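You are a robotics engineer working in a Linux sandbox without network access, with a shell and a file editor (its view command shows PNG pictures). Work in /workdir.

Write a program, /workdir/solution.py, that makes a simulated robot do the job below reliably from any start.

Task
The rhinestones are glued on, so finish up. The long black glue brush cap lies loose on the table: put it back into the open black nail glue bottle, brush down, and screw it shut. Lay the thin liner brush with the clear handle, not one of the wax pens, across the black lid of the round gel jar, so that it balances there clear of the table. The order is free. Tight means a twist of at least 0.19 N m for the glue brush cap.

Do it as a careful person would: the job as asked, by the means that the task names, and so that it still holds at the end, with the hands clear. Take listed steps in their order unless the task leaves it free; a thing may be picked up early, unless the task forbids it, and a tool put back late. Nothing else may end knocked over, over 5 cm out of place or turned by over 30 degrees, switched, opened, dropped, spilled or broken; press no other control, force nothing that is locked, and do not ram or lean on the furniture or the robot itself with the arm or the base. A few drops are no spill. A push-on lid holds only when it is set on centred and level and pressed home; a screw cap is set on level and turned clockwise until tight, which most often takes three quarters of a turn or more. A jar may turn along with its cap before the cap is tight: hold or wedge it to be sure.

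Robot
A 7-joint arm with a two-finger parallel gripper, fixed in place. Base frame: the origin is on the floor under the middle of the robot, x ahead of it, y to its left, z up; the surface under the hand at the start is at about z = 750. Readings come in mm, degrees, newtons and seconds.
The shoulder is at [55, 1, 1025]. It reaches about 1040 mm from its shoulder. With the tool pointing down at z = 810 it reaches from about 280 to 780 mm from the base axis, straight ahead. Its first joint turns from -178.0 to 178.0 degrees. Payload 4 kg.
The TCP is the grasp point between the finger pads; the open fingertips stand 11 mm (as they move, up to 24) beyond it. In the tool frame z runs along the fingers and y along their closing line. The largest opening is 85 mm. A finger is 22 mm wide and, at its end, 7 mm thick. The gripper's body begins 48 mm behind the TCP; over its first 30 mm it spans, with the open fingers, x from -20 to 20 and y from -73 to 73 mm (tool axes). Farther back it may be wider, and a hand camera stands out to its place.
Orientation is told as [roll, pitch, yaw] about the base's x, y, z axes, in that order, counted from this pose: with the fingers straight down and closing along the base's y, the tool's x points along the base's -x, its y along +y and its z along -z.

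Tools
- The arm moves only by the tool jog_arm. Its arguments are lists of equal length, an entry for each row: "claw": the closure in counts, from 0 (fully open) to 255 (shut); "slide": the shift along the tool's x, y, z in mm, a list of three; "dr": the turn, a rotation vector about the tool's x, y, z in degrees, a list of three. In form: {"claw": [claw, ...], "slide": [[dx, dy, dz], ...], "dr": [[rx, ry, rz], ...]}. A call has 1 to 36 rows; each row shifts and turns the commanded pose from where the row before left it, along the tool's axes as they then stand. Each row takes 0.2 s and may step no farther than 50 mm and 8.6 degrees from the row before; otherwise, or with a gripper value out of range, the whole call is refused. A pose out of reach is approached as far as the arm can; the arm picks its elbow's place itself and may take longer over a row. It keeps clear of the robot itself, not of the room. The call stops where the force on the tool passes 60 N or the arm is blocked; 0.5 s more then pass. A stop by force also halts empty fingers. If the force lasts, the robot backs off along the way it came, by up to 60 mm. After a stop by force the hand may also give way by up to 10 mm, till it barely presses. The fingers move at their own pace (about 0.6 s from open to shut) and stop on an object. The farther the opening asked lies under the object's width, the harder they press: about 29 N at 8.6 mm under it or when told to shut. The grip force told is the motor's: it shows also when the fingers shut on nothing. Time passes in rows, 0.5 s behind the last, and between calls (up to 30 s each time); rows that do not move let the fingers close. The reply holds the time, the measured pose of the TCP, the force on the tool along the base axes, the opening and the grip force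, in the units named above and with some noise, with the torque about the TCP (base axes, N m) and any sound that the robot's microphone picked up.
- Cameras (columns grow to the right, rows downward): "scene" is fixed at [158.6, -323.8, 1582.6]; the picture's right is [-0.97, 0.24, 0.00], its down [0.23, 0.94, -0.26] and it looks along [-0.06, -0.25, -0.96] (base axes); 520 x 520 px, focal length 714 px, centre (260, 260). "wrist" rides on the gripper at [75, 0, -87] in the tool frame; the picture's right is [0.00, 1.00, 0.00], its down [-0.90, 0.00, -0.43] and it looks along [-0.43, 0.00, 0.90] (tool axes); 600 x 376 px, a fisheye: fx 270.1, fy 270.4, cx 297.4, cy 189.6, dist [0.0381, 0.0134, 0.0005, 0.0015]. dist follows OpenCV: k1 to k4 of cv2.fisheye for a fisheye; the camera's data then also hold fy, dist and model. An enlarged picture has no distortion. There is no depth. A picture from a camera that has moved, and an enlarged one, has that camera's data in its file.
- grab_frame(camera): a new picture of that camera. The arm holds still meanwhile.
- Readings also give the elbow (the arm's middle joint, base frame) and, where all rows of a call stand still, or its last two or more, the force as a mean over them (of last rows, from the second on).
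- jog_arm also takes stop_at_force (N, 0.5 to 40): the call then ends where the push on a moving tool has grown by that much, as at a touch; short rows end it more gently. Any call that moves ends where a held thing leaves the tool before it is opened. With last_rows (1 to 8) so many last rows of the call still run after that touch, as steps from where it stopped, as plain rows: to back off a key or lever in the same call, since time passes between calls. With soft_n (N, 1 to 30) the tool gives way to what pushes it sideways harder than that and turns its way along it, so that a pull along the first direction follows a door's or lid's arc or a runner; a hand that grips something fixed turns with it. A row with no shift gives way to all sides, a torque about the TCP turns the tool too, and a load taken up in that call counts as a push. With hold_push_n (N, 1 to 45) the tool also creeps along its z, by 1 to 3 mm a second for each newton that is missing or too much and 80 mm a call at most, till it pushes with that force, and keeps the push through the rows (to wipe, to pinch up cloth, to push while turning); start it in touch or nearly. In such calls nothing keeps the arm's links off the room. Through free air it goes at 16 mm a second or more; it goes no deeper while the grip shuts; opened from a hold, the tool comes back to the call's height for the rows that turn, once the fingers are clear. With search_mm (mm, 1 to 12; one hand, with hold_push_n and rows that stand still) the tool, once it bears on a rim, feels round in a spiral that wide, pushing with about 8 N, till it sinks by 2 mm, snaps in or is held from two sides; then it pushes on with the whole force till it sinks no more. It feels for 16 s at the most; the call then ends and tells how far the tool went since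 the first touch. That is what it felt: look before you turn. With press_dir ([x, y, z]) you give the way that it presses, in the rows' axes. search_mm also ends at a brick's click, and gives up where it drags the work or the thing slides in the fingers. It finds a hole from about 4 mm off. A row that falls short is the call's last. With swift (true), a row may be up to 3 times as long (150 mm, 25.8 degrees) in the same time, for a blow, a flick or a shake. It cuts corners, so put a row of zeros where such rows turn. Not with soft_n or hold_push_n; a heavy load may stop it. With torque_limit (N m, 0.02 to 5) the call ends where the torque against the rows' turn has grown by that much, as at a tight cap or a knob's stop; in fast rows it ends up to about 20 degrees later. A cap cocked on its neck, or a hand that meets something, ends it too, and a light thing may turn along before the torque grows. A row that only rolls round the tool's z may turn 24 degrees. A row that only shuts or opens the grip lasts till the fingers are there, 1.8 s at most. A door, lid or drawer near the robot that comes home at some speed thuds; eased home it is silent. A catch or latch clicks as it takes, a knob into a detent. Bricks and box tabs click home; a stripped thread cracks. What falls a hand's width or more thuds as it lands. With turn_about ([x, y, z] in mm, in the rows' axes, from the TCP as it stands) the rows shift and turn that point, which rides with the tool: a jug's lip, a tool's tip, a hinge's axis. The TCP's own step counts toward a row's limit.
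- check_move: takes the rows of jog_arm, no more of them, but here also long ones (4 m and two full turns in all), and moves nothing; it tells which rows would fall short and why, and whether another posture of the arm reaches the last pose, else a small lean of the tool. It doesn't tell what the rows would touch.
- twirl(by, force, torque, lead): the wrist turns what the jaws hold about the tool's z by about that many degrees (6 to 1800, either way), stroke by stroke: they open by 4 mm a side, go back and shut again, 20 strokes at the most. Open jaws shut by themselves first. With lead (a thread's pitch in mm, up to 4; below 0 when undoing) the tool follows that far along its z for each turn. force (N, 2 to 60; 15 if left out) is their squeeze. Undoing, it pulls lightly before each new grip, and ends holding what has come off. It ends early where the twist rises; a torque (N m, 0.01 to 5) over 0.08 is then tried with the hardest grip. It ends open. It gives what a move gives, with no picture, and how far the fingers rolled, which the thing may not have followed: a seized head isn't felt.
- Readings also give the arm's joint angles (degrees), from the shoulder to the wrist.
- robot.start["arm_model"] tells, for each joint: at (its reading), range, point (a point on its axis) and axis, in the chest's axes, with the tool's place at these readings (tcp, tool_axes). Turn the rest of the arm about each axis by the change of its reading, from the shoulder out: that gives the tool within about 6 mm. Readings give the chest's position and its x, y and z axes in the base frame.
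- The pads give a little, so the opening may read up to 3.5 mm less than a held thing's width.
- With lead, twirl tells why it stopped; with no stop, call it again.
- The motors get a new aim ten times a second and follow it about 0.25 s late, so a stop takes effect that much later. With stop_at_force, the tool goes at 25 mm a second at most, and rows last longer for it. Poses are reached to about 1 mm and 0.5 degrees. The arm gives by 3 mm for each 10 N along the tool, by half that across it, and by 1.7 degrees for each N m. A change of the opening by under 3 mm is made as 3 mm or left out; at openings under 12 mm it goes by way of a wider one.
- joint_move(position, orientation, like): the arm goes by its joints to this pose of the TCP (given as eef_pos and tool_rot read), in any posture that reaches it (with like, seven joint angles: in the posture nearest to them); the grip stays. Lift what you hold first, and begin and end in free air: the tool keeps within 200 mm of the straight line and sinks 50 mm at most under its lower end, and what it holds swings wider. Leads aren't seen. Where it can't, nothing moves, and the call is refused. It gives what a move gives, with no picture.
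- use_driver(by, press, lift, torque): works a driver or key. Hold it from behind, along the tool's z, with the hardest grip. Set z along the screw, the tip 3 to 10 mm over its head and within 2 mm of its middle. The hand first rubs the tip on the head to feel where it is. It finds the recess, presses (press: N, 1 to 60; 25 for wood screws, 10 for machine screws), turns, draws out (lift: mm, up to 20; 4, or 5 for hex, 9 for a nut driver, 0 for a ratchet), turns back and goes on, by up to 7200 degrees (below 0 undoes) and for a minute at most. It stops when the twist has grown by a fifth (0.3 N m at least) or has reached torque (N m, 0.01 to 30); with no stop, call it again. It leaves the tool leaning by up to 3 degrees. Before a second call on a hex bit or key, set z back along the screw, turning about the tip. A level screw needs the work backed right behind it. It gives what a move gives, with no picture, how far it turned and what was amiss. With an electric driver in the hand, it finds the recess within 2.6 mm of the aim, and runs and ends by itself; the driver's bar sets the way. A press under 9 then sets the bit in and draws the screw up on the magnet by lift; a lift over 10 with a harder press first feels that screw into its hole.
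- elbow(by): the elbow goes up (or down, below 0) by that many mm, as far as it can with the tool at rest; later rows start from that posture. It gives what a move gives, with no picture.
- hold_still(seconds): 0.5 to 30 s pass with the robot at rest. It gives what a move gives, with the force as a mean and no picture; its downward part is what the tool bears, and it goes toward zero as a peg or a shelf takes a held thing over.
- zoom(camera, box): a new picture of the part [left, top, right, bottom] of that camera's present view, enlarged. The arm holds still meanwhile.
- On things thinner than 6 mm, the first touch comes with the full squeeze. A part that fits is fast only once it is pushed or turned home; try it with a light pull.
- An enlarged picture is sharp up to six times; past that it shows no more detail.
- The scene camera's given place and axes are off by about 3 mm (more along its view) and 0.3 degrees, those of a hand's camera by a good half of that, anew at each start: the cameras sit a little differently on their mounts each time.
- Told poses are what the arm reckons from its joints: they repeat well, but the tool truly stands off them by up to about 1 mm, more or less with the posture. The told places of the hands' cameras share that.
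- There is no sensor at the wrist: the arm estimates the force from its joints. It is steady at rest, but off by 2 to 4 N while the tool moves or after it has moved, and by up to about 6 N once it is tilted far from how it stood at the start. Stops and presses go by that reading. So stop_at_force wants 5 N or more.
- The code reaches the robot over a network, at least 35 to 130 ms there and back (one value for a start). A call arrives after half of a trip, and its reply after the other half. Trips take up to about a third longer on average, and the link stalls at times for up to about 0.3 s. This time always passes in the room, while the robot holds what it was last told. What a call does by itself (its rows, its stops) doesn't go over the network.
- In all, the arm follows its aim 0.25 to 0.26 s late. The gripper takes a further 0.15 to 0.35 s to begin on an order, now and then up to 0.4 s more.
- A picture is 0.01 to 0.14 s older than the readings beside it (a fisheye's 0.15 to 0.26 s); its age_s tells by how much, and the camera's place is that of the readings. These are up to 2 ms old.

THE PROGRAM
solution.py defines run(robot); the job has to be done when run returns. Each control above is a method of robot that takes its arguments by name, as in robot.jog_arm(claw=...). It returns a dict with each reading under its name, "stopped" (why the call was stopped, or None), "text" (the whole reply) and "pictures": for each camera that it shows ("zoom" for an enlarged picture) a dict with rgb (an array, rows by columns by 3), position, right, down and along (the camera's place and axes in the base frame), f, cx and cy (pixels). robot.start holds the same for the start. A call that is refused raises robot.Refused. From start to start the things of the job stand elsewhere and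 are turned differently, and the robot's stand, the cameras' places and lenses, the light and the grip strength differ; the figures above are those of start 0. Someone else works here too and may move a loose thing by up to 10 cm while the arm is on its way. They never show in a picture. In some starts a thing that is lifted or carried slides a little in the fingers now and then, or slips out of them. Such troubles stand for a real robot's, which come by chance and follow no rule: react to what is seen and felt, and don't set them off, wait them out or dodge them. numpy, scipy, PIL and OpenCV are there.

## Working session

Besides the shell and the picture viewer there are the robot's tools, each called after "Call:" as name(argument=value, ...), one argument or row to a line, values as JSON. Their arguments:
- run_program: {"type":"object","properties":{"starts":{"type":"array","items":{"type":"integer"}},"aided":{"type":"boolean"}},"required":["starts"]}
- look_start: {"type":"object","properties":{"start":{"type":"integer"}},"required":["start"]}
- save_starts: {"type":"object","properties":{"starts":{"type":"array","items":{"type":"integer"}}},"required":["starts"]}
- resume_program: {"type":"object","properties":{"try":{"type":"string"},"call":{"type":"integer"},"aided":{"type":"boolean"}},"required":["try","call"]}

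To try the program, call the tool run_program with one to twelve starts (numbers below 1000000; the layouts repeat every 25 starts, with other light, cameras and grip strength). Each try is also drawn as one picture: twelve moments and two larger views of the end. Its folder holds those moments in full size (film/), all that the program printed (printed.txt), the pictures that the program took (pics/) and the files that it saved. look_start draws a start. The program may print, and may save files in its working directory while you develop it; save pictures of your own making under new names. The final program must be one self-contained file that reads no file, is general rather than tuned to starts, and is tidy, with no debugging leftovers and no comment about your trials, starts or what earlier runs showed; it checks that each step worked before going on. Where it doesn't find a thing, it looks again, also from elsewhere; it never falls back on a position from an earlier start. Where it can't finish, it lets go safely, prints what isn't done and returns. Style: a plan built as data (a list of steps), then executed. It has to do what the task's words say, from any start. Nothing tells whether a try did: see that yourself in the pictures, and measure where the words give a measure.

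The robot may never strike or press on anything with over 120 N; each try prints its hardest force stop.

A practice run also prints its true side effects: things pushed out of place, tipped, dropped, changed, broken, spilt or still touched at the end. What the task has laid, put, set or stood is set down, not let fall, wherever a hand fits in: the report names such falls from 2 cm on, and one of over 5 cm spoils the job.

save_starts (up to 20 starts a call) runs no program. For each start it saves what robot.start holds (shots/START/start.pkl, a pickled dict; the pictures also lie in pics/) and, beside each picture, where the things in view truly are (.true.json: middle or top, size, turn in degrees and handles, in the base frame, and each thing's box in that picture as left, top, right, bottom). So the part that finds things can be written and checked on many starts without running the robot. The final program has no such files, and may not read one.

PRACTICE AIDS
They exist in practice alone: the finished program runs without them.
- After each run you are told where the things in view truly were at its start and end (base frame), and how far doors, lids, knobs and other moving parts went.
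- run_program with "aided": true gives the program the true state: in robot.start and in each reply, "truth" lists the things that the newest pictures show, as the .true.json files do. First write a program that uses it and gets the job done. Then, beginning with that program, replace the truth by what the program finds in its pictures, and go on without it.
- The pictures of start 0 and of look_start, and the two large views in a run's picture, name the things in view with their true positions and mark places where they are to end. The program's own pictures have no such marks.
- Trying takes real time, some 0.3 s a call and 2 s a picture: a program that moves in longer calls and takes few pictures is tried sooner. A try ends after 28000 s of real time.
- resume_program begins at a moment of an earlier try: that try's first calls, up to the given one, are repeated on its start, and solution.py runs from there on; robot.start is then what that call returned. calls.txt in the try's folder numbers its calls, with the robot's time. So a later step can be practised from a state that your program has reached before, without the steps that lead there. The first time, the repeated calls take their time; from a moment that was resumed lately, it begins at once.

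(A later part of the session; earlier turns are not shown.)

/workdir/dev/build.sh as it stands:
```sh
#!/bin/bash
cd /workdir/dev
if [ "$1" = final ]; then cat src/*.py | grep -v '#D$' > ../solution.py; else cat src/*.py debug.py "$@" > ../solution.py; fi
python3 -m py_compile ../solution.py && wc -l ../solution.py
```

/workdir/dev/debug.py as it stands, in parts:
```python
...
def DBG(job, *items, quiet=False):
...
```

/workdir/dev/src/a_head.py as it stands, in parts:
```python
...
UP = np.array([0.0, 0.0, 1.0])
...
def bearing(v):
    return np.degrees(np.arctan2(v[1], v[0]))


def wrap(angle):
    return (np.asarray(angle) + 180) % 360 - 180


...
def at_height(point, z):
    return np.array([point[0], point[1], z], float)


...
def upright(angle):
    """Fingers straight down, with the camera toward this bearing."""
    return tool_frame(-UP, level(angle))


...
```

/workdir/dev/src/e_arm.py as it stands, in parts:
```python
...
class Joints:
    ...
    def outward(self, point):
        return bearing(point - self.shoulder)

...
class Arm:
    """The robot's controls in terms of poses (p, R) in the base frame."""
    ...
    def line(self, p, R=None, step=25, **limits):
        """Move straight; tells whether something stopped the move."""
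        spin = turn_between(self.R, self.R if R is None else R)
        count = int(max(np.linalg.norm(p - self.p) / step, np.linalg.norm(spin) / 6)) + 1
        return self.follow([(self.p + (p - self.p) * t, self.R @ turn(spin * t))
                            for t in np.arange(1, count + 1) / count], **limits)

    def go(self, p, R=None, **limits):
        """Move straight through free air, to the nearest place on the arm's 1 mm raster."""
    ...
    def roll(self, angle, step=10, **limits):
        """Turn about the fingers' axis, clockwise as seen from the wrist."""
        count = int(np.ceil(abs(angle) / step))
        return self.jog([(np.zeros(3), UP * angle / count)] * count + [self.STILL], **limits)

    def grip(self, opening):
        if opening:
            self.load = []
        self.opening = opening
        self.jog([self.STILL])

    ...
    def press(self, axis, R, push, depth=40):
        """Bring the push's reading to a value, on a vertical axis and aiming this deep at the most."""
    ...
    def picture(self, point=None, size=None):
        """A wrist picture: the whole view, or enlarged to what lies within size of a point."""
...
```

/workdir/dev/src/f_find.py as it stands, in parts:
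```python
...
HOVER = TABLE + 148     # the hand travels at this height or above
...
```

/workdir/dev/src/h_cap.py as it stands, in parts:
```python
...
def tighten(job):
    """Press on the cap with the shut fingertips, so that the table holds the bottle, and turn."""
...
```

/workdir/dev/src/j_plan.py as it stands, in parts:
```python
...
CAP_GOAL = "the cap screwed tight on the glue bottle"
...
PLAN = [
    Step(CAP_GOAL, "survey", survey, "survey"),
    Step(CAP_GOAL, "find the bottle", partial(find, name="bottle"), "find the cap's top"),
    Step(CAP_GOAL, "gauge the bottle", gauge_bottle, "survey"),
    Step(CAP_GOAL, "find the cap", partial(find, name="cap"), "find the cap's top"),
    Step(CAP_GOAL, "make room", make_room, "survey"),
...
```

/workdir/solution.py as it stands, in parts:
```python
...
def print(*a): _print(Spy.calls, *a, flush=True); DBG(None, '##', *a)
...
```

Call:
run_program(
  starts=[83,58,33],
  aided=true,
)

```text
start 83: the program ran to its end; ended at 709 s after 430 calls; force stops 0; side effects: none; picture: runs/039_start83/film.png
truly, at the start (base frame, mm): nail glue bottle middle [345.0, -650.0, 778.0], turned -93.0 degrees; liner brush middle [131.0, -574.0, 755.0], turned -67.0 degrees; gel jar lid middle [116.0, -646.0, 789.0], turned 0.0 degrees; nail drill handpiece middle [547.0, -465.0, 766.0], turned 0.0 degrees; handpiece cradle middle [550.0, -465.0, 761.0], turned 0.0 degrees; sanding band middle [631.0, -465.0, 766.0], turned to -0.0 degrees (shut 0.0, open 360.0); pearl wax pen middle [349.0, -480.0, 755.0], turned -67.0 degrees; cherry brush cap middle [685.0, -565.0, 789.0], turned -14.0 degrees; cherry polish bottle middle [685.0, -565.0, 774.0], turned -14.0 degrees
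truly, at the end (base frame, mm): nail glue bottle middle [345.0, -618.0, 778.0], turned -35.0 degrees; liner brush middle [111.0, -645.0, 800.0], turned 165.0 degrees; gel jar lid middle [116.0, -646.0, 789.0], turned 0.0 degrees; primer brush cap middle [75.0, -533.0, 787.0], turned 8.0 degrees; builder gel jar middle [116.0, -646.0, 770.0], turned 0.0 degrees; primer bottle middle [75.0, -533.0, 774.0], turned 8.0 degrees; blue wax pen middle [56.0, -533.0, 756.0], turned 97.0 degrees; cotton swab middle [71.0, -486.0, 752.0], turned 102.0 degrees; quilted arm rest middle [216.0, -792.0, 772.0]; drill power switch middle [-132.0, -543.0, 822.0], turned to -13.0 degrees (shut -13.0, open 13.0); glue brush cap middle [345.0, -618.0, 803.0], turned 85.0 degrees; direction slider middle [-140.0, -503.0, 825.0], slid to 0.0 (shut 0.0, open 14.0); nail drill control box middle [-170.0, -525.0, 785.0], turned 0.0 degrees; pearl wax pen middle [349.0, -480.0, 755.0], turned -67.0 degrees; coiled cord middle [161.0, -405.0, 678.0]; ninety second button middle [-140.0, -880.0, 850.0], slid to -0.0 (shut 0.0, open 2.0)
truly, parts that move: sanding band turns from 0 (shut) to 360 (open) degrees: -0 at the start, -0 to -0 on the way, -0 at the end; drill power switch turns from -13 (shut) to 13 (open) degrees: -13 at the start, -13 to -13 on the way, -13 at the end; direction slider slides from 0 (shut) to 14 (open) mm: 0 at the start, 0 to 0 on the way, 0 at the end; speed dial turns from 0 (shut) to 270 (open) degrees: 0 at the start, 0 to 0 on the way, 0 at the end; dust collector switch turns from -13 (shut) to 13 (open) degrees: -13 at the start, -13 to -13 on the way, -13 at the end; ninety second button slides from 0 (shut) to 2 (open) mm: -0 at the start, -0 to -0 on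 the way, -0 at the end
64 SHIFT bottle [-54. -14.   0.]
76 aim the cap: the bottle is no longer there
166 SHIFT sticker [53. 63.  0.]
180 find the cap's top: the cap is not on the bottle
205 gauge the bottle: the bottle is no longer there
231 find the bottle: no bottle in sight
356 SHIFT jar [-13.  19.   0.]
360 lay the liner: the jar is no longer there
430 Done.
430 cpu 62 calls 430

start 58: the program ran to its end; ended at 767 s after 467 calls; force stops 0; side effects: none; picture: runs/039_start58/film.png
truly, at the start (base frame, mm): nail glue bottle middle [345.0, -650.0, 778.0], turned -93.0 degrees; liner brush middle [131.0, -574.0, 755.0], turned -67.0 degrees; gel jar lid middle [116.0, -646.0, 789.0], turned 0.0 degrees; primer brush cap middle [75.0, -533.0, 787.0], turned 8.0 degrees; primer bottle middle [75.0, -533.0, 774.0], turned 8.0 degrees; cotton swab middle [71.0, -486.0, 752.0], turned 102.0 degrees; blue wax pen middle [56.0, -533.0, 756.0], turned 97.0 degrees; direction slider middle [-140.0, -503.0, 825.0], slid to 0.0 (shut 0.0, open 14.0); drill power switch middle [-132.0, -543.0, 822.0], turned to -13.0 degrees (shut -13.0, open 13.0); speed dial middle [-191.0, -542.0, 826.0], turned to 0.0 degrees (shut 0.0, open 270.0); builder gel jar middle [116.0, -646.0, 770.0], turned 0.0 degrees; nail drill control box middle [-170.0, -525.0, 785.0], turned 0.0 degrees; coiled cord middle [161.0, -405.0, 678.0]; glue brush cap middle [280.0, -567.0, 759.0], turned 0.0 degrees; pearl wax pen middle [349.0, -480.0, 755.0], turned -67.0 degrees; quilted arm rest middle [216.0, -792.0, 772.0]
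truly, at the end (base frame, mm): nail glue bottle middle [342.0, -616.0, 778.0], turned -33.0 degrees; liner brush middle [111.0, -644.0, 800.0], turned 163.0 degrees; gel jar lid middle [116.0, -646.0, 789.0], turned 0.0 degrees; primer brush cap middle [75.0, -533.0, 787.0], turned 8.0 degrees; builder gel jar middle [116.0, -646.0, 770.0], turned 0.0 degrees; primer bottle middle [75.0, -533.0, 774.0], turned 8.0 degrees; blue wax pen middle [56.0, -533.0, 756.0], turned 97.0 degrees; cotton swab middle [71.0, -486.0, 752.0], turned 102.0 degrees; quilted arm rest middle [216.0, -792.0, 772.0]; glue brush cap middle [342.0, -616.0, 803.0], turned 85.0 degrees; direction slider middle [-140.0, -503.0, 825.0], slid to 0.0 (shut 0.0, open 14.0); nail drill control box middle [-170.0, -525.0, 785.0], turned 0.0 degrees; pearl wax pen middle [349.0, -480.0, 755.0], turned -67.0 degrees; coiled cord middle [161.0, -405.0, 678.0]; gel curing lamp middle [-180.0, -825.0, 800.0], turned 0.0 degrees; paper towel middle [460.0, -669.0, 751.0], its own corners [[531.0, -706.0, 750.0], [531.0, -706.0, 751.0], [427.0, -741.0, 751.0], [427.0, -741.0, 750.0]], 53% lying open
truly, parts that move: direction slider slides from 0 (shut) to 14 (open) mm: 0 at the start, 0 to 0 on the way, 0 at the end; drill power switch turns from -13 (shut) to 13 (open) degrees: -13 at the start, -13 to -13 on the way, -13 at the end; speed dial turns from 0 (shut) to 270 (open) degrees: 0 at the start, 0 to 0 on the way, 0 at the end; dust collector switch turns from -13 (shut) to 13 (open) degrees: -13 at the start, -13 to -13 on the way, -13 at the end; sanding band turns from 0 (shut) to 360 (open) degrees: -0 at the start, -0 to -0 on the way, -0 at the end
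93 SHIFT bottle [-27.   9.   0.]
105 aim the cap: the bottle is no longer there
196 SHIFT sticker [-22.   1.   0.]
210 find the cap's top: the cap is not on the bottle
238 gauge the bottle: the bottle is no longer there
266 find the bottle: no bottle in sight
393 SHIFT jar [58. 69.  0.]
397 lay the liner: the jar is no longer there
467 Done.
467 cpu 72 calls 467

start 33: the program ran to its end; ended at 772 s after 474 calls; force stops 0; side effects: none; picture: runs/039_start33/film.png
truly, at the start (base frame, mm): nail glue bottle middle [345.0, -650.0, 778.0], turned -93.0 degrees; liner brush middle [131.0, -574.0, 755.0], turned -67.0 degrees; gel jar lid middle [116.0, -646.0, 789.0], turned 0.0 degrees; primer brush cap middle [75.0, -533.0, 787.0], turned 8.0 degrees; primer bottle middle [75.0, -533.0, 774.0], turned 8.0 degrees; cotton swab middle [71.0, -486.0, 752.0], turned 102.0 degrees; blue wax pen middle [56.0, -533.0, 756.0], turned 97.0 degrees; direction slider middle [-140.0, -503.0, 825.0], slid to 0.0 (shut 0.0, open 14.0); drill power switch middle [-132.0, -543.0, 822.0], turned to -13.0 degrees (shut -13.0, open 13.0); builder gel jar middle [116.0, -646.0, 770.0], turned 0.0 degrees; speed dial middle [-191.0, -542.0, 826.0], turned to 0.0 degrees (shut 0.0, open 270.0); nail drill control box middle [-170.0, -525.0, 785.0], turned 0.0 degrees; coiled cord middle [161.0, -405.0, 678.0]; glue brush cap middle [280.0, -567.0, 759.0], turned 0.0 degrees; pearl wax pen middle [349.0, -480.0, 755.0], turned -67.0 degrees; quilted arm rest middle [216.0, -792.0, 772.0]
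truly, at the end (base frame, mm): nail glue bottle middle [347.0, -613.0, 778.0], turned -32.0 degrees; liner brush middle [112.0, -645.0, 800.0], turned 165.0 degrees; gel jar lid middle [116.0, -646.0, 789.0], turned 0.0 degrees; primer brush cap middle [75.0, -533.0, 787.0], turned 8.0 degrees; builder gel jar middle [116.0, -646.0, 770.0], turned 0.0 degrees; primer bottle middle [75.0, -533.0, 774.0], turned 8.0 degrees; blue wax pen middle [56.0, -533.0, 756.0], turned 97.0 degrees; cotton swab middle [71.0, -486.0, 752.0], turned 102.0 degrees; quilted arm rest middle [216.0, -792.0, 772.0]; drill power switch middle [-132.0, -543.0, 822.0], turned to -13.0 degrees (shut -13.0, open 13.0); glue brush cap middle [347.0, -613.0, 803.0], turned 85.0 degrees; direction slider middle [-140.0, -503.0, 825.0], slid to 0.0 (shut 0.0, open 14.0); nail drill control box middle [-170.0, -525.0, 785.0], turned 0.0 degrees; pearl wax pen middle [349.0, -480.0, 755.0], turned -67.0 degrees; coiled cord middle [161.0, -405.0, 678.0]; ninety second button middle [-140.0, -880.0, 850.0], slid to -0.0 (shut 0.0, open 2.0)
truly, parts that move: direction slider slides from 0 (shut) to 14 (open) mm: 0 at the start, 0 to 0 on the way, 0 at the end; drill power switch turns from -13 (shut) to 13 (open) degrees: -13 at the start, -13 to -13 on the way, -13 at the end; speed dial turns from 0 (shut) to 270 (open) degrees: 0 at the start, 0 to 0 on the way, 0 at the end; ninety second button slides from 0 (shut) to 2 (open) mm: -0 at the start, -0 to -0 on the way, -0 at the end; sixty second button slides from 0 (shut) to 2 (open) mm: -0 at the start, -0 to -0 on the way, -0 at the end; thirty second button slides from 0 (shut) to 2 (open) mm: -0 at the start, -0 to -0 on the way, -0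 at the end; sanding band turns from 0 (shut) to 360 (open) degrees: -0 at the start, -0 to -0 on the way, -0 at the end; dust collector switch turns from -13 (shut) to 13 (open) degrees: -13 at the start, -13 to -13 on the way, -13 at the end
98 SHIFT bottle [-45. -18.   0.]
110 aim the cap: the bottle is no longer there
209 SHIFT sticker [ 15. -23.   0.]
209 find the cap's top: out of reach
243 gauge the bottle: the bottle is no longer there
270 find the bottle: no bottle in sight
398 SHIFT jar [27. 10.  0.]
402 lay the liner: the jar is no longer there
474 Done.
474 cpu 72 calls 474
```

```bash
cd /workdir; grep -h -E "aside|set down|shift|check|tight|peck|heard" runs/039_start*/log.txt | cut -c1-160
```

```text
 32 shift [344.67 -650.82 802.00] [344.67 -614.82 802.00] 
 45 set down [-0.37 0.02 -0.40] 
 70 aside [257.62 -587.66 776.70] -71.63 [0.53 0.70 1.00] 
 75 set down [-0.12 0.06 0.00] 
129 aside [257.62 -587.66 776.70] -71.38 [0.39 0.81 0.98]  C[136, -499, 1016]t79 B[345, -614]y-93t0
136 set down [-0.32 -0.34 -0.30] 
195 peck [0.00 0.00] 3.09 [0.56 0.53] 
202 peck [0 -1] -1.14 [0.30 -0.63] 
346 -- tighten the cap 
363 tight True 1.20 40.80 [1.02 -0.38 24.04] 
414 aside [197.62 -497.66 775.60] 150.46 [7.00 7.16 7.31]  C[347, -613, 803]t0 B[347, -613]y-32t0 rel117
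420 set down [-0.12 -0.94 -0.20] 
465 set down [0.47 -0.44 0.40] 
470 -- check the liner 
474 check [1.25 -0.53 4.50] 
 27 shift [344.68 -650.12 802.00] [344.68 -614.12 802.00] 
 41 set down [-0.28 0.32 0.00] 
 67 aside [259.76 -549.28 776.00] -70.21 [0.81 0.98 1.21] 
 72 set down [-0.46 0.28 0.00] 
123 aside [259.76 -579.28 776.50] -70.72 [0.26 0.43 0.59]  C[137, -492, 1013]t75 B[345, -614]y-93t0
129 set down [0.14 -0.12 -0.10] 
189 peck [0.00 0.00] -1.79 [-0.42 -1.41] 
341 -- tighten the cap 
358 tight True 1.70 37.30 [0.39 -1.00 23.38] 
409 aside [169.76 -489.28 774.90] 147.63 [6.78 7.13 7.25]  C[342, -616, 803]t0 B[342, -616]y-33t0 rel118
415 set down [-0.06 0.38 -0.10] 
458 set down [0.26 -0.73 0.30] 
463 -- check the liner 
467 check [1.71 -1.09 4.50] 
 28 shift [344.35 -650.46 802.00] [344.35 -614.46 802.00] 
 40 set down [0.45 -0.04 0.60] 
 94 aside [261.11 -578.16 777.50] -70.38 [0.67 1.11 1.21]  C[139, -491, 1011]t75 B[345, -614]y-93t0
100 set down [-0.21 -0.44 0.00] 
158 peck [0.00 0.00] 2.63 [0.03 -0.01] 
303 -- tighten the cap 
320 tight True 1.30 37.20 [1.06 -0.48 23.70] 
372 aside [201.11 -518.16 775.80] 150.25 [6.77 7.09 7.17]  C[345, -618, 803]t0 B[345, -618]y-35t0 rel120
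378 set down [-0.41 -0.24 -0.30] 
421 set down [0.42 -1.02 0.00] 
426 -- check the liner 
430 check [0.66 -0.90 4.50] 
```

View /workdir/runs/039_start83/film.png

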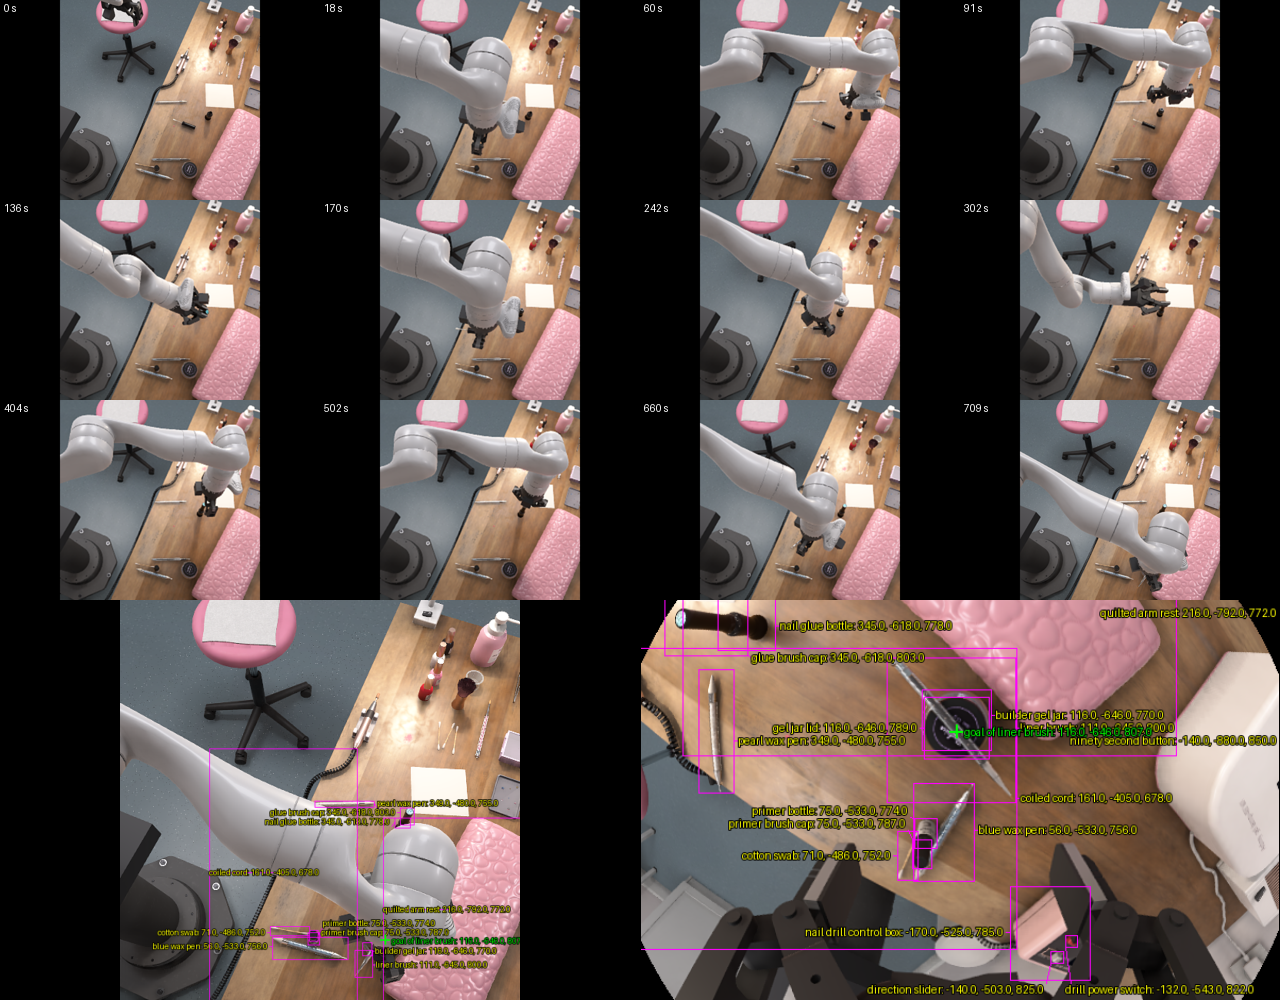

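```bash
cd /workdir/dev; ./build.sh final; python3 - <<'E'
import ast,re,collections
s=open('/workdir/solution.py').read()
t=ast.parse(s)
defs=[]
for n in ast.walk(t):
    if isinstance(n,(ast.FunctionDef,ast.ClassDef)): defs.append(n.name)
    if isinstance(n,ast.Assign):
        for tg in n.targets:
            for m in ast.walk(tg):
                if isinstance(m,ast.Name) and m.id.isupper(): defs.append(m.id)
                if isinstance(m,ast.Attribute): defs.append(m.attr)
for d in sorted(set(defs)):
    c=len(re.findall(r'\b'+d+r'\b',s))
    if c<2: print('unused',d)
# unused locals / args
for n in ast.walk(t):
    if isinstance(n,ast.FunctionDef):
        st={m.id for m in ast.walk(n) if isinstance(m,ast.Name) and isinstance(m.ctx,ast.Store)}|{a.arg for a in n.args.args}
        ld={m.id for m in ast.walk(n) if isinstance(m,ast.Name) and isinstance(m.ctx,ast.Load)}
        u=st-ld-{'_','self'}
        if u: print(n.name,u)
L=s.split('\n')
print(collections.Counter(min(len(l)//5*5,200) for l in L if len(l)>95))
for i,l in enumerate(L):
    if len(l)>100: print(i+1,len(l))
E
```

```text
1350 ../solution.py
unused run
Counter({95: 43, 100: 19, 105: 12, 110: 4})
172 104
204 104
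284 108
288 110
380 101
386 105
488 104
492 105
494 103
536 104
552 106
585 102
596 112
637 103
660 107
676 106
701 105
884 109
917 107
921 104
965 110
1000 112
1031 104
1045 101
1047 108
1146 105
1235 109
```

```bash
cd /workdir; ls runs/039_start83 | head -30; sed -n 300,322p runs/039_start83/calls.txt | cut -c1-260; which black ruff flake8 pyflakes pycodestyle autopep8 yapf
```

```text
calls.txt
dbg_074_1.png
dbg_076_2.png
dbg_076_3.png
dbg_154_4.png
dbg_156_5.png
dbg_156_6.png
dbg_159_7.png
dbg_419_8.png
film
film.png
log.txt
pics
printed.txt
solution.py
300 485.0 s jog_arm
301 485.0 s zoom
302 490.6 s jog_arm
303 490.7 s zoom
304 491.9 s jog_arm
305 493.2 s jog_arm
306 496.2 s jog_arm
307 497.1 s jog_arm
308 498.3 s jog_arm
309 499.4 s jog_arm
310 500.6 s jog_arm
311 501.7 s jog_arm
312 502.8 s jog_arm
313 504.0 s jog_arm
314 505.1 s jog_arm
315 506.1 s jog_arm
316 508.8 s jog_arm
317 509.8 s jog_arm
318 512.5 s jog_arm
319 513.5 s jog_arm
320 514.5 s jog_arm
321 515.4 s jog_arm
322 516.8 s jog_armwhich: no black in (/usr/local/sbin:/usr/local/bin:/usr/sbin:/usr/bin:/sbin:/bin)
which: no ruff in (/usr/local/sbin:/usr/local/bin:/usr/sbin:/usr/bin:/sbin:/bin)
which: no flake8 in (/usr/local/sbin:/usr/local/bin:/usr/sbin:/usr/bin:/sbin:/bin)
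which: no pyflakes in (/usr/local/sbin:/usr/local/bin:/usr/sbin:/usr/bin:/sbin:/bin)
which: no pycodestyle in (/usr/local/sbin:/usr/local/bin:/usr/sbin:/usr/bin:/sbin:/bin)
which: no autopep8 in (/usr/local/sbin:/usr/local/bin:/usr/sbin:/usr/bin:/sbin:/bin)
which: no yapf in (/usr/local/sbin:/usr/local/bin:/usr/sbin:/usr/bin:/sbin:/bin)
```

```bash
cd /workdir/dev; cat > x42.py <<'E'

# ---- experiment: log the twist during tightening
_heed = Arm.heed
_on = [False]
def _logging(self, reply):
    r = _heed(self, reply)
    if _on[0]: DBG(None, '   twist', np.round(np.array(reply['wrist_torque']) * 1000), 'push', self.push, 'yaw', bearing(self.R[:, 0]), str(reply['stopped'])[:90])
    return r
Arm.heed = _logging
def _tight(job):
    _on[0] = True
    tighten(job)
    _on[0] = False
PLAN[:] = [s._replace(action=_tight) if s.name == 'tighten the cap' else s for s in PLAN if s.goal == CAP_GOAL]
E
./build.sh x42.py
```

```text
1442 ../solution.py
```

Call:
run_program(
  starts=[2,11,20,47],
  aided=true,
)

```text
start 2: the program ran to its end; ended at 243 s after 144 calls; force stops 0; side effects: none; picture: runs/040_start2/film.png
truly, at the start (base frame, mm): nail glue bottle middle [4.0, -585.0, 778.0], turned 11.0 degrees; liner brush middle [79.0, -499.0, 755.0], turned 168.0 degrees; gel jar lid middle [16.0, -646.0, 789.0], turned 0.0 degrees; primer brush cap middle [-25.0, -533.0, 787.0], turned 8.0 degrees; direction slider middle [-240.0, -503.0, 825.0], slid to 0.0 (shut 0.0, open 14.0); primer bottle middle [-25.0, -533.0, 774.0], turned 8.0 degrees; drill power switch middle [-232.0, -543.0, 822.0], turned to -13.0 degrees (shut -13.0, open 13.0); cotton swab middle [-29.0, -486.0, 752.0], turned 102.0 degrees; blue wax pen middle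 [-44.0, -533.0, 756.0], turned 97.0 degrees; speed dial middle [-291.0, -542.0, 826.0], turned to 0.0 degrees (shut 0.0, open 270.0); nail drill control box middle [-270.0, -525.0, 785.0], turned 0.0 degrees; builder gel jar middle [16.0, -646.0, 770.0], turned 0.0 degrees; coiled cord middle [61.0, -405.0, 678.0]; glue brush cap middle [180.0, -567.0, 759.0], turned 0.0 degrees; pearl wax pen middle [249.0, -480.0, 755.0], turned -67.0 degrees
truly, at the end (base frame, mm): nail glue bottle middle [3.0, -589.0, 778.0], turned 73.0 degrees; liner brush middle [79.0, -499.0, 755.0], turned 168.0 degrees; gel jar lid middle [16.0, -646.0, 789.0], turned 0.0 degrees; glue brush cap middle [3.0, -589.0, 803.0], turned 47.0 degrees; primer brush cap middle [-25.0, -533.0, 787.0], turned 8.0 degrees; primer bottle middle [-25.0, -533.0, 774.0], turned 8.0 degrees; builder gel jar middle [16.0, -646.0, 770.0], turned 0.0 degrees; blue wax pen middle [-44.0, -533.0, 756.0], turned 97.0 degrees; cotton swab middle [-29.0, -486.0, 752.0], turned 102.0 degrees; drill power switch middle [-232.0, -543.0, 822.0], turned to -13.0 degrees (shut -13.0, open 13.0); quilted arm rest middle [116.0, -792.0, 772.0]; direction slider middle [-240.0, -503.0, 825.0], slid to 0.0 (shut 0.0, open 14.0); coiled cord middle [61.0, -405.0, 678.0]; nail drill control box middle [-270.0, -525.0, 785.0], turned 0.0 degrees; pearl wax pen middle [249.0, -480.0, 755.0], turned -67.0 degrees; speed dial middle [-291.0, -542.0, 826.0], turned to 0.0 degrees (shut 0.0, open 270.0)
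truly, parts that move: direction slider slides from 0 (shut) to 14 (open) mm: 0 at the start, 0 to 0 on the way, 0 at the end; drill power switch turns from -13 (shut) to 13 (open) degrees: -13 at the start, -13 to -13 on the way, -13 at the end; speed dial turns from 0 (shut) to 270 (open) degrees: 0 at the start, 0 to 0 on the way, 0 at the end; sanding band turns from 0 (shut) to 360 (open) degrees: -0 at the start, -0 to -0 on the way, -0 at the end
144 Done.
144 cpu 13 calls 144

start 11: the program ran to its end; ended at 247 s after 156 calls; force stops 0; side effects: none; picture: runs/040_start11/film.png
truly, at the start (base frame, mm): nail glue bottle middle [290.0, -578.0, 778.0], turned -19.0 degrees; liner brush middle [125.0, -504.0, 755.0], turned -4.0 degrees; gel jar lid middle [66.0, -646.0, 789.0], turned 0.0 degrees; primer brush cap middle [25.0, -533.0, 787.0], turned 8.0 degrees; primer bottle middle [25.0, -533.0, 774.0], turned 8.0 degrees; cotton swab middle [21.0, -486.0, 752.0], turned 102.0 degrees; blue wax pen middle [6.0, -533.0, 756.0], turned 97.0 degrees; builder gel jar middle [66.0, -646.0, 770.0], turned 0.0 degrees; direction slider middle [-190.0, -503.0, 825.0], slid to 0.0 (shut 0.0, open 14.0); drill power switch middle [-182.0, -543.0, 822.0], turned to -13.0 degrees (shut -13.0, open 13.0); glue brush cap middle [230.0, -567.0, 759.0], turned 0.0 degrees; coiled cord middle [111.0, -405.0, 678.0]; pearl wax pen middle [299.0, -480.0, 755.0], turned -67.0 degrees; speed dial middle [-241.0, -542.0, 826.0], turned to 0.0 degrees (shut 0.0, open 270.0); nail drill control box middle [-220.0, -525.0, 785.0], turned 0.0 degrees; quilted arm rest middle [166.0, -792.0, 772.0]
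truly, at the end (base frame, mm): nail glue bottle middle [292.0, -584.0, 778.0], turned 42.0 degrees; liner brush middle [125.0, -504.0, 755.0], turned -4.0 degrees; gel jar lid middle [66.0, -646.0, 789.0], turned 0.0 degrees; glue brush cap middle [292.0, -584.0, 803.0], turned 112.0 degrees; pearl wax pen middle [299.0, -480.0, 755.0], turned -67.0 degrees; paper towel middle [410.0, -669.0, 751.0], its own corners [[481.0, -706.0, 750.0], [481.0, -706.0, 751.0], [377.0, -741.0, 751.0], [377.0, -741.0, 750.0]], 53% lying open; nail drill handpiece middle [497.0, -465.0, 766.0], turned 0.0 degrees; builder gel jar middle [66.0, -646.0, 770.0], turned 0.0 degrees; quilted arm rest middle [166.0, -792.0, 772.0]; handpiece cradle middle [500.0, -465.0, 761.0], turned 0.0 degrees; primer brush cap middle [25.0, -533.0, 787.0], turned 8.0 degrees; cotton swab middle [542.0, -628.0, 752.0], turned 14.0 degrees; primer bottle middle [25.0, -533.0, 774.0], turned 8.0 degrees; cotton swab middle [550.0, -648.0, 752.0], turned -5.0 degrees; rhinestone tray middle [450.0, -805.0, 754.0], turned 0.0 degrees; cotton swab middle [21.0, -486.0, 752.0], turned 102.0 degrees
truly, parts that move: direction slider slides from 0 (shut) to 14 (open) mm: 0 at the start, 0 to 0 on the way, 0 at the end; drill power switch turns from -13 (shut) to 13 (open) degrees: -13 at the start, -13 to -13 on the way, -13 at the end; speed dial turns from 0 (shut) to 270 (open) degrees: 0 at the start, 0 to 0 on the way, 0 at the end; dust collector switch turns from -13 (shut) to 13 (open) degrees: -13 at the start, -13 to -13 on the way, -13 at the end; sanding band turns from 0 (shut) to 360 (open) degrees: -0 at the start, -0 to -0 on the way, -0 at the end
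156 Done.
156 cpu 13 calls 156

start 20: the program ran to its end; ended at 244 s after 154 calls; force stops 0; side effects: none; picture: runs/040_start20/film.png
truly, at the start (base frame, mm): nail glue bottle middle [422.0, -537.0, 778.0], turned 139.0 degrees; liner brush middle [219.0, -499.0, 755.0], turned 179.0 degrees; gel jar lid middle [116.0, -646.0, 789.0], turned 0.0 degrees; primer brush cap middle [75.0, -533.0, 787.0], turned 8.0 degrees; primer bottle middle [75.0, -533.0, 774.0], turned 8.0 degrees; cotton swab middle [71.0, -486.0, 752.0], turned 102.0 degrees; pearl wax pen middle [349.0, -480.0, 755.0], turned -67.0 degrees; glue brush cap middle [280.0, -567.0, 759.0], turned 0.0 degrees; blue wax pen middle [56.0, -533.0, 756.0], turned 97.0 degrees; builder gel jar middle [116.0, -646.0, 770.0], turned 0.0 degrees; coiled cord middle [161.0, -405.0, 678.0]; direction slider middle [-140.0, -503.0, 825.0], slid to 0.0 (shut 0.0, open 14.0); drill power switch middle [-132.0, -543.0, 822.0], turned to -13.0 degrees (shut -13.0, open 13.0)
truly, at the end (base frame, mm): nail glue bottle middle [421.0, -542.0, 778.0], turned -161.0 degrees; liner brush middle [219.0, -499.0, 755.0], turned 179.0 degrees; gel jar lid middle [116.0, -646.0, 789.0], turned 0.0 degrees; glue brush cap middle [421.0, -542.0, 803.0], turned 132.0 degrees; pearl wax pen middle [349.0, -480.0, 755.0], turned -67.0 degrees; nail drill handpiece middle [547.0, -465.0, 766.0], turned 0.0 degrees; paper towel middle [460.0, -669.0, 751.0], its own corners [[531.0, -706.0, 750.0], [531.0, -706.0, 751.0], [427.0, -741.0, 751.0], [427.0, -741.0, 750.0]], 53% lying open; handpiece cradle middle [550.0, -465.0, 761.0], turned 0.0 degrees; cotton swab middle [592.0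, -628.0, 752.0], turned 14.0 degrees; cotton swab middle [600.0, -648.0, 752.0], turned -5.0 degrees; cotton swab middle [595.0, -665.0, 752.0], turned 8.0 degrees; sanding band middle [631.0, -465.0, 766.0], turned to -0.0 degrees (shut 0.0, open 360.0); cherry polish bottle middle [685.0, -565.0, 774.0], turned -14.0 degrees; nail dust brush middle [690.0, -645.0, 792.0], turned 0.0 degrees; rhinestone tray middle [500.0, -805.0, 754.0], turned 0.0 degrees; oval gel brush middle [650.0, -717.0, 755.0], turned 3.0 degrees
truly, parts that move: direction slider slides from 0 (shut) to 14 (open) mm: 0 at the start, 0 to 0 on the way, 0 at the end; drill power switch turns from -13 (shut) to 13 (open) degrees: -13 at the start, -13 to -13 on the way, -13 at the end; speed dial turns from 0 (shut) to 270 (open) degrees: 0 at the start, 0 to 0 on the way, 0 at the end; dust collector switch turns from -13 (shut) to 13 (open) degrees: -13 at the start, -13 to -13 on the way, -13 at the end; sanding band turns from 0 (shut) to 360 (open) degrees: -0 at the start, -0 to -0 on the way, -0 at the end
154 Done.
154 cpu 13 calls 154

start 47: the program ran to its end; ended at 236 s after 143 calls; force stops 0; side effects: none; picture: runs/040_start47/film.png
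truly, at the start (base frame, mm): nail glue bottle middle [267.0, -583.0, 778.0], turned -125.0 degrees; liner brush middle [79.0, -488.0, 755.0], turned 143.0 degrees; gel jar lid middle [16.0, -596.0, 789.0], turned 0.0 degrees; nail drill handpiece middle [447.0, -415.0, 766.0], turned 0.0 degrees; handpiece cradle middle [450.0, -415.0, 761.0], turned 0.0 degrees; pearl wax pen middle [249.0, -430.0, 755.0], turned -67.0 degrees; sanding band middle [531.0, -415.0, 766.0], turned to -0.0 degrees (shut 0.0, open 360.0); cherry brush cap middle [585.0, -515.0, 789.0], turned -14.0 degrees
truly, at the end (base frame, mm): nail glue bottle middle [267.0, -585.0, 778.0], turned -64.0 degrees; liner brush middle [79.0, -488.0, 755.0], turned 143.0 degrees; gel jar lid middle [16.0, -596.0, 789.0], turned 0.0 degrees; glue brush cap middle [267.0, -585.0, 803.0], turned 159.0 degrees; paper towel middle [360.0, -619.0, 751.0], its own corners [[431.0, -656.0, 750.0], [431.0, -656.0, 751.0], [327.0, -691.0, 751.0], [327.0, -691.0, 750.0]], 53% lying open; pearl wax pen middle [249.0, -430.0, 755.0], turned -67.0 degrees; quilted arm rest middle [116.0, -742.0, 772.0]; rhinestone tray middle [400.0, -755.0, 754.0], turned 0.0 degrees; cotton swab middle [492.0, -578.0, 752.0], turned 14.0 degrees; cotton swab middle [495.0, -615.0, 752.0], turned 8.0 degrees; cotton swab middle [500.0, -598.0, 752.0], turned -5.0 degrees; nail drill handpiece middle [447.0, -415.0, 766.0], turned 0.0 degrees; builder gel jar middle [16.0, -596.0, 770.0], turned 0.0 degrees; handpiece cradle middle [450.0, -415.0, 761.0], turned 0.0 degrees; practice nail middle [365.0, -845.0, 786.0], turned 90.0 degrees; gold nail stand middle [365.0, -845.0, 768.0], turned 90.0 degrees
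truly, parts that move: sanding band turns from 0 (shut) to 360 (open) degrees: -0 at the start, -0 to -0 on the way, -0 at the end; direction slider slides from 0 (shut) to 14 (open) mm: 0 at the start, 0 to 0 on the way, 0 at the end; drill power switch turns from -13 (shut) to 13 (open) degrees: -13 at the start, -13 to -13 on the way, -13 at the end; speed dial turns from 0 (shut) to 270 (open) degrees: 0 at the start, 0 to 0 on the way, 0 at the end
143 Done.
143 cpu 15 calls 143
```

```bash
cd /workdir; for s in 2 11 20 47; do echo == $s; grep -B1 -A40 -- "-- tighten" runs/040_start$s/log.txt | grep -v "!" | cut -c1-125 | awk 'NR<3 || NR>9' | head -16; done
```

```text
== 2
121 top [2.71 -589.27 851.08] 0.09  C[3, -589, 803]t0 B[3, -589]y107t0 rel350
121 -- tighten the cap 
129    twist [-80.00 90.00 210.00] push 30.70 yaw -35.90 None 
130    twist [10.00 100.00 180.00] push 36.50 yaw -35.50 None 
131    twist [-180.00 80.00 230.00] push 42.60 yaw -35.50 None 
132    twist [-60.00 110.00 200.00] push 45.90 yaw -35.60 None 
132 pressed 0.00 45.90 [-0.51 -1.03 22.72] 591.95 
133    twist [-230.00 -150.00 90.00] push 45.70 yaw -60.30 None 
134    twist [-230.00 -170.00 40.00] push 45.80 yaw -60.40 None 
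135    twist [-150.00 -300.00 -20.00] push 43.90 yaw -85.30 None 
136    twist [-100.00 -310.00 -90.00] push 43.70 yaw -85.50 None 
137    twist [-130.00 -110.00 110.00] push 3.40 yaw -86.30 stopped in row 2: the torque grew by the amount asked; the command
137 tight True 0.80 43.70 [-0.31 -0.53 23.42] 
138    twist [-120.00 -140.00 160.00] push -0.70 yaw -86.30 None 
139    twist [40.00 -30.00 50.00] push -0.80 yaw -86.30 None 
140    twist [60.00 40.00 100.00] push -0.60 yaw -86.30 None 
== 11
132 top [291.95 -583.77 850.95] 0.06  C[292, -584, 803]t0 B[292, -584]y77t0 rel85
132 -- tighten the cap 
140    twist [-110.00 70.00 -80.00] push 21.60 yaw -8.30 None 
141    twist [-130.00 170.00 -110.00] push 27.50 yaw -8.40 None 
142    twist [-40.00 110.00 30.00] push 32.90 yaw -8.40 None 
143    twist [-100.00 70.00 -110.00] push 38.80 yaw -8.40 None 
144    twist [-80.00 -80.00 -220.00] push 40.60 yaw -8.50 None 
144 pressed -1.20 40.60 [-0.05 -0.73 22.65] 628.04 
145    twist [120.00 80.00 -20.00] push 41.30 yaw -33.10 None 
146    twist [-60.00 330.00 30.00] push 40.90 yaw -33.10 None 
147    twist [-10.00 270.00 10.00] push 41.40 yaw -57.90 None 
148    twist [-20.00 220.00 -30.00] push 41.10 yaw -58.40 None 
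149    twist [-60.00 130.00 -130.00] push 3.20 yaw -59.60 stopped in row 3: the torque grew by the amount asked; the commande
149 tight True 1.20 41.10 [0.55 0.17 23.45] 
150    twist [-120.00 100.00 -130.00] push -1.00 yaw -59.60 None 
151    twist [30.00 170.00 150.00] push -2.70 yaw -59.60 None 
== 20
129 top [420.73 -541.35 851.04] 0.27  C[421, -542, 803]t0 B[421, -542]y-125t0 rel307
129 -- tighten the cap 
137    twist [270.00 -170.00 -20.00] push 18.70 yaw 3.40 None 
138    twist [160.00 -10.00 20.00] push 24.50 yaw 3.90 None 
139    twist [310.00 -110.00 40.00] push 29.80 yaw 3.40 None 
140    twist [480.00 -80.00 0.00] push 36.80 yaw 3.80 None 
141    twist [300.00 -190.00 -10.00] push 42.10 yaw 3.80 None 
142    twist [250.00 -70.00 -40.00] push 43.40 yaw 3.80 None 
142 pressed 3.40 43.40 [0.87 -0.25 22.76] 650.36 
143    twist [110.00 -210.00 60.00] push 44.20 yaw -21.30 None 
144    twist [200.00 -270.00 30.00] push 42.60 yaw -21.30 None 
145    twist [350.00 -40.00 10.00] push 43.40 yaw -46.30 None 
146    twist [360.00 -30.00 20.00] push 43.40 yaw -46.20 None 
147    twist [380.00 -220.00 70.00] push 3.90 yaw -47.40 stopped in row 3: the torque grew by the amount asked; the commanded
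147 tight True 1.20 43.40 [1.37 0.15 23.56] 
148    twist [380.00 -220.00 70.00] push 3.90 yaw -47.40 None 
== 47
120 top [266.61 -585.05 850.33] 0.40  C[266, -585, 803]t0 B[266, -585]y-30t0 rel238
120 -- tighten the cap 
128    twist [240.00 150.00 -10.00] push 21.60 yaw -10.60 None 
129    twist [110.00 80.00 10.00] push 28.60 yaw -10.60 None 
130    twist [-20.00 -80.00 -130.00] push 34.80 yaw -10.70 None 
131    twist [110.00 -100.00 -90.00] push 40.30 yaw -10.20 None 
132    twist [170.00 0.00 -30.00] push 44.40 yaw -10.70 None 
132 pressed 0.90 44.40 [0.29 -0.85 23.27] 620.43 
133    twist [-120.00 -70.00 -110.00] push 44.20 yaw -35.60 None 
134    twist [-130.00 -80.00 -150.00] push 44.30 yaw -35.70 None 
135    twist [0.00 -110.00 10.00] push 44.40 yaw -60.50 None 
136    twist [140.00 -160.00 -160.00] push 45.70 yaw -60.50 None 
137    twist [170.00 -250.00 0.00] push 4.10 yaw -61.40 stopped in row 2: the torque grew by the amount asked; the commanded 
137 tight True 0.90 45.70 [0.69 -0.85 24.07] 
138    twist [120.00 -210.00 -20.00] push 0.10 yaw -61.40 None 
139    twist [220.00 -10.00 -30.00] push 0.90 yaw -61.40 None 
```

```bash
cd /workdir/dev; cat > x43.py <<'E'

# ---- experiment: which torque limits trip
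def _ladder(job):
    arm, top = job.arm, job.seen["sticker"].at
    R = upright(job.joints.outward(top) + 100)
    arm.go(arm.p + (top[2] + 36 - arm.p[2]) * UP)
    arm.grip(0)
    arm.go(top + 28 * UP, R)
    idle = arm.push
    def trial(limit):
        yaw, push = bearing(arm.R[:, 0]), arm.push
        fired = arm.roll(12, 2, torque_limit=limit)
        arm.picture(top, 30)
        DBG(job, 'LIMIT', limit, 'push', push - idle, 'fired', fired, 'after', wrap(yaw - bearing(arm.R[:, 0])))
        arm.line(at_height(top, arm.p[2]), upright(bearing(arm.R[:, 0])))
        return fired
    trial(0.05); trial(0.1)
    for push, limits in ((20, (0.22, 0.15, 0.1)), (34, (0.22, 0.22, 0.19)), (46, (0.22, 0.26, 0.3, 0.34, 0.38, 0.45))):
        for limit in limits:
            arm.press(top, upright(bearing(arm.R[:, 0])), idle + push)
            trial(limit)
    arm.press(arm.p, arm.R, idle)
    arm.go(at_height(top, HOVER), step=10)
PLAN[:] = [s._replace(action=_ladder) if s.name == 'tighten the cap' else s for s in PLAN if s.goal == CAP_GOAL]
E
./build.sh x43.py
```

```text
1452 ../solution.py
```

Call:
run_program(
  starts=[2,20],
  aided=true,
)

```text
start 2: the program ran to its end; ended at 347 s after 237 calls; force stops 0; side effects: none; picture: runs/041_start2/film.png
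truly, at the start (base frame, mm): nail glue bottle middle [4.0, -585.0, 778.0], turned 11.0 degrees; liner brush middle [79.0, -499.0, 755.0], turned 168.0 degrees; gel jar lid middle [16.0, -646.0, 789.0], turned 0.0 degrees; primer brush cap middle [-25.0, -533.0, 787.0], turned 8.0 degrees; direction slider middle [-240.0, -503.0, 825.0], slid to 0.0 (shut 0.0, open 14.0); primer bottle middle [-25.0, -533.0, 774.0], turned 8.0 degrees; drill power switch middle [-232.0, -543.0, 822.0], turned to -13.0 degrees (shut -13.0, open 13.0); cotton swab middle [-29.0, -486.0, 752.0], turned 102.0 degrees; blue wax pen middle [-44.0, -533.0, 756.0], turned 97.0 degrees; speed dial middle [-291.0, -542.0, 826.0], turned to 0.0 degrees (shut 0.0, open 270.0); nail drill control box middle [-270.0, -525.0, 785.0], turned 0.0 degrees; builder gel jar middle [16.0, -646.0, 770.0], turned 0.0 degrees; coiled cord middle [61.0, -405.0, 678.0]; glue brush cap middle [180.0, -567.0, 759.0], turned 0.0 degrees; pearl wax pen middle [249.0, -480.0, 755.0], turned -67.0 degrees
truly, at the end (base frame, mm): nail glue bottle middle [2.0, -586.0, 778.0], turned 48.0 degrees; liner brush middle [79.0, -499.0, 755.0], turned 168.0 degrees; gel jar lid middle [16.0, -646.0, 789.0], turned 0.0 degrees; glue brush cap middle [2.0, -586.0, 803.0], turned 9.0 degrees; primer brush cap middle [-25.0, -533.0, 787.0], turned 8.0 degrees; primer bottle middle [-25.0, -533.0, 774.0], turned 8.0 degrees; builder gel jar middle [16.0, -646.0, 770.0], turned 0.0 degrees; blue wax pen middle [-44.0, -533.0, 756.0], turned 97.0 degrees; drill power switch middle [-232.0, -543.0, 822.0], turned to -13.0 degrees (shut -13.0, open 13.0); direction slider middle [-240.0, -503.0, 825.0], slid to 0.0 (shut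 0.0, open 14.0); quilted arm rest middle [116.0, -792.0, 772.0]; coiled cord middle [61.0, -405.0, 678.0]; nail drill control box middle [-270.0, -525.0, 785.0], turned 0.0 degrees; pearl wax pen middle [249.0, -480.0, 755.0], turned -67.0 degrees; speed dial middle [-291.0, -542.0, 826.0], turned to 0.0 degrees (shut 0.0, open 270.0); gel curing lamp middle [-280.0, -825.0, 800.0], turned 0.0 degrees
truly, parts that move: direction slider slides from 0 (shut) to 14 (open) mm: 0 at the start, 0 to 0 on the way, 0 at the end; drill power switch turns from -13 (shut) to 13 (open) degrees: -13 at the start, -13 to -13 on the way, -13 at the end; speed dial turns from 0 (shut) to 270 (open) degrees: 0 at the start, 0 to 0 on the way, 0 at the end; sanding band turns from 0 (shut) to 360 (open) degrees: -0 at the start, -0 to -0 on the way, -0 at the end
237 Done.
237 cpu 18 calls 237

start 20: the program ran to its end; ended at 448 s after 341 calls; force stops 0; side effects: none; picture: runs/041_start20/film.png
truly, at the start (base frame, mm): nail glue bottle middle [422.0, -537.0, 778.0], turned 139.0 degrees; liner brush middle [219.0, -499.0, 755.0], turned 179.0 degrees; gel jar lid middle [116.0, -646.0, 789.0], turned 0.0 degrees; primer brush cap middle [75.0, -533.0, 787.0], turned 8.0 degrees; primer bottle middle [75.0, -533.0, 774.0], turned 8.0 degrees; cotton swab middle [71.0, -486.0, 752.0], turned 102.0 degrees; pearl wax pen middle [349.0, -480.0, 755.0], turned -67.0 degrees; glue brush cap middle [280.0, -567.0, 759.0], turned 0.0 degrees; blue wax pen middle [56.0, -533.0, 756.0], turned 97.0 degrees; builder gel jar middle [116.0, -646.0, 770.0], turned 0.0 degrees; coiled cord middle [161.0, -405.0, 678.0]; direction slider middle [-140.0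, -503.0, 825.0], slid to 0.0 (shut 0.0, open 14.0); drill power switch middle [-132.0, -543.0, 822.0], turned to -13.0 degrees (shut -13.0, open 13.0)
truly, at the end (base frame, mm): nail glue bottle middle [423.0, -546.0, 778.0], turned -106.0 degrees; liner brush middle [219.0, -499.0, 755.0], turned 179.0 degrees; gel jar lid middle [116.0, -646.0, 789.0], turned 0.0 degrees; glue brush cap middle [423.0, -546.0, 803.0], turned -175.0 degrees; pearl wax pen middle [349.0, -480.0, 755.0], turned -67.0 degrees; paper towel middle [460.0, -669.0, 751.0], its own corners [[531.0, -706.0, 750.0], [531.0, -706.0, 751.0], [427.0, -741.0, 751.0], [427.0, -741.0, 750.0]], 53% lying open; nail drill handpiece middle [547.0, -465.0, 766.0], turned 0.0 degrees; handpiece cradle middle [550.0, -465.0, 761.0], turned 0.0 degrees; cotton swab middle [592.0, -628.0, 752.0], turned 14.0 degrees; cotton swab middle [600.0, -648.0, 752.0], turned -5.0 degrees; cotton swab middle [595.0, -665.0, 752.0], turned 8.0 degrees; sanding band middle [631.0, -465.0, 766.0], turned to -0.0 degrees (shut 0.0, open 360.0); cherry brush cap middle [685.0, -565.0, 789.0], turned -14.0 degrees; cherry polish bottle middle [685.0, -565.0, 774.0], turned -14.0 degrees; large blue rhinestone middle [516.0, -792.0, 755.0], turned -101.0 degrees; nail dust brush middle [690.0, -645.0, 792.0], turned 0.0 degrees
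truly, parts that move: direction slider slides from 0 (shut) to 14 (open) mm: 0 at the start, 0 to 0 on the way, 0 at the end; drill power switch turns from -13 (shut) to 13 (open) degrees: -13 at the start, -13 to -13 on the way, -13 at the end; speed dial turns from 0 (shut) to 270 (open) degrees: 0 at the start, 0 to 0 on the way, 0 at the end; dust collector switch turns from -13 (shut) to 13 (open) degrees: -13 at the start, -13 to -13 on the way, -13 at the end; sanding band turns from 0 (shut) to 360 (open) degrees: -0 at the start, -0 to -0 on the way, -0 at the end
201 tighten the cap: the push grew too hard
341 Done.
341 cpu 17 calls 341
```

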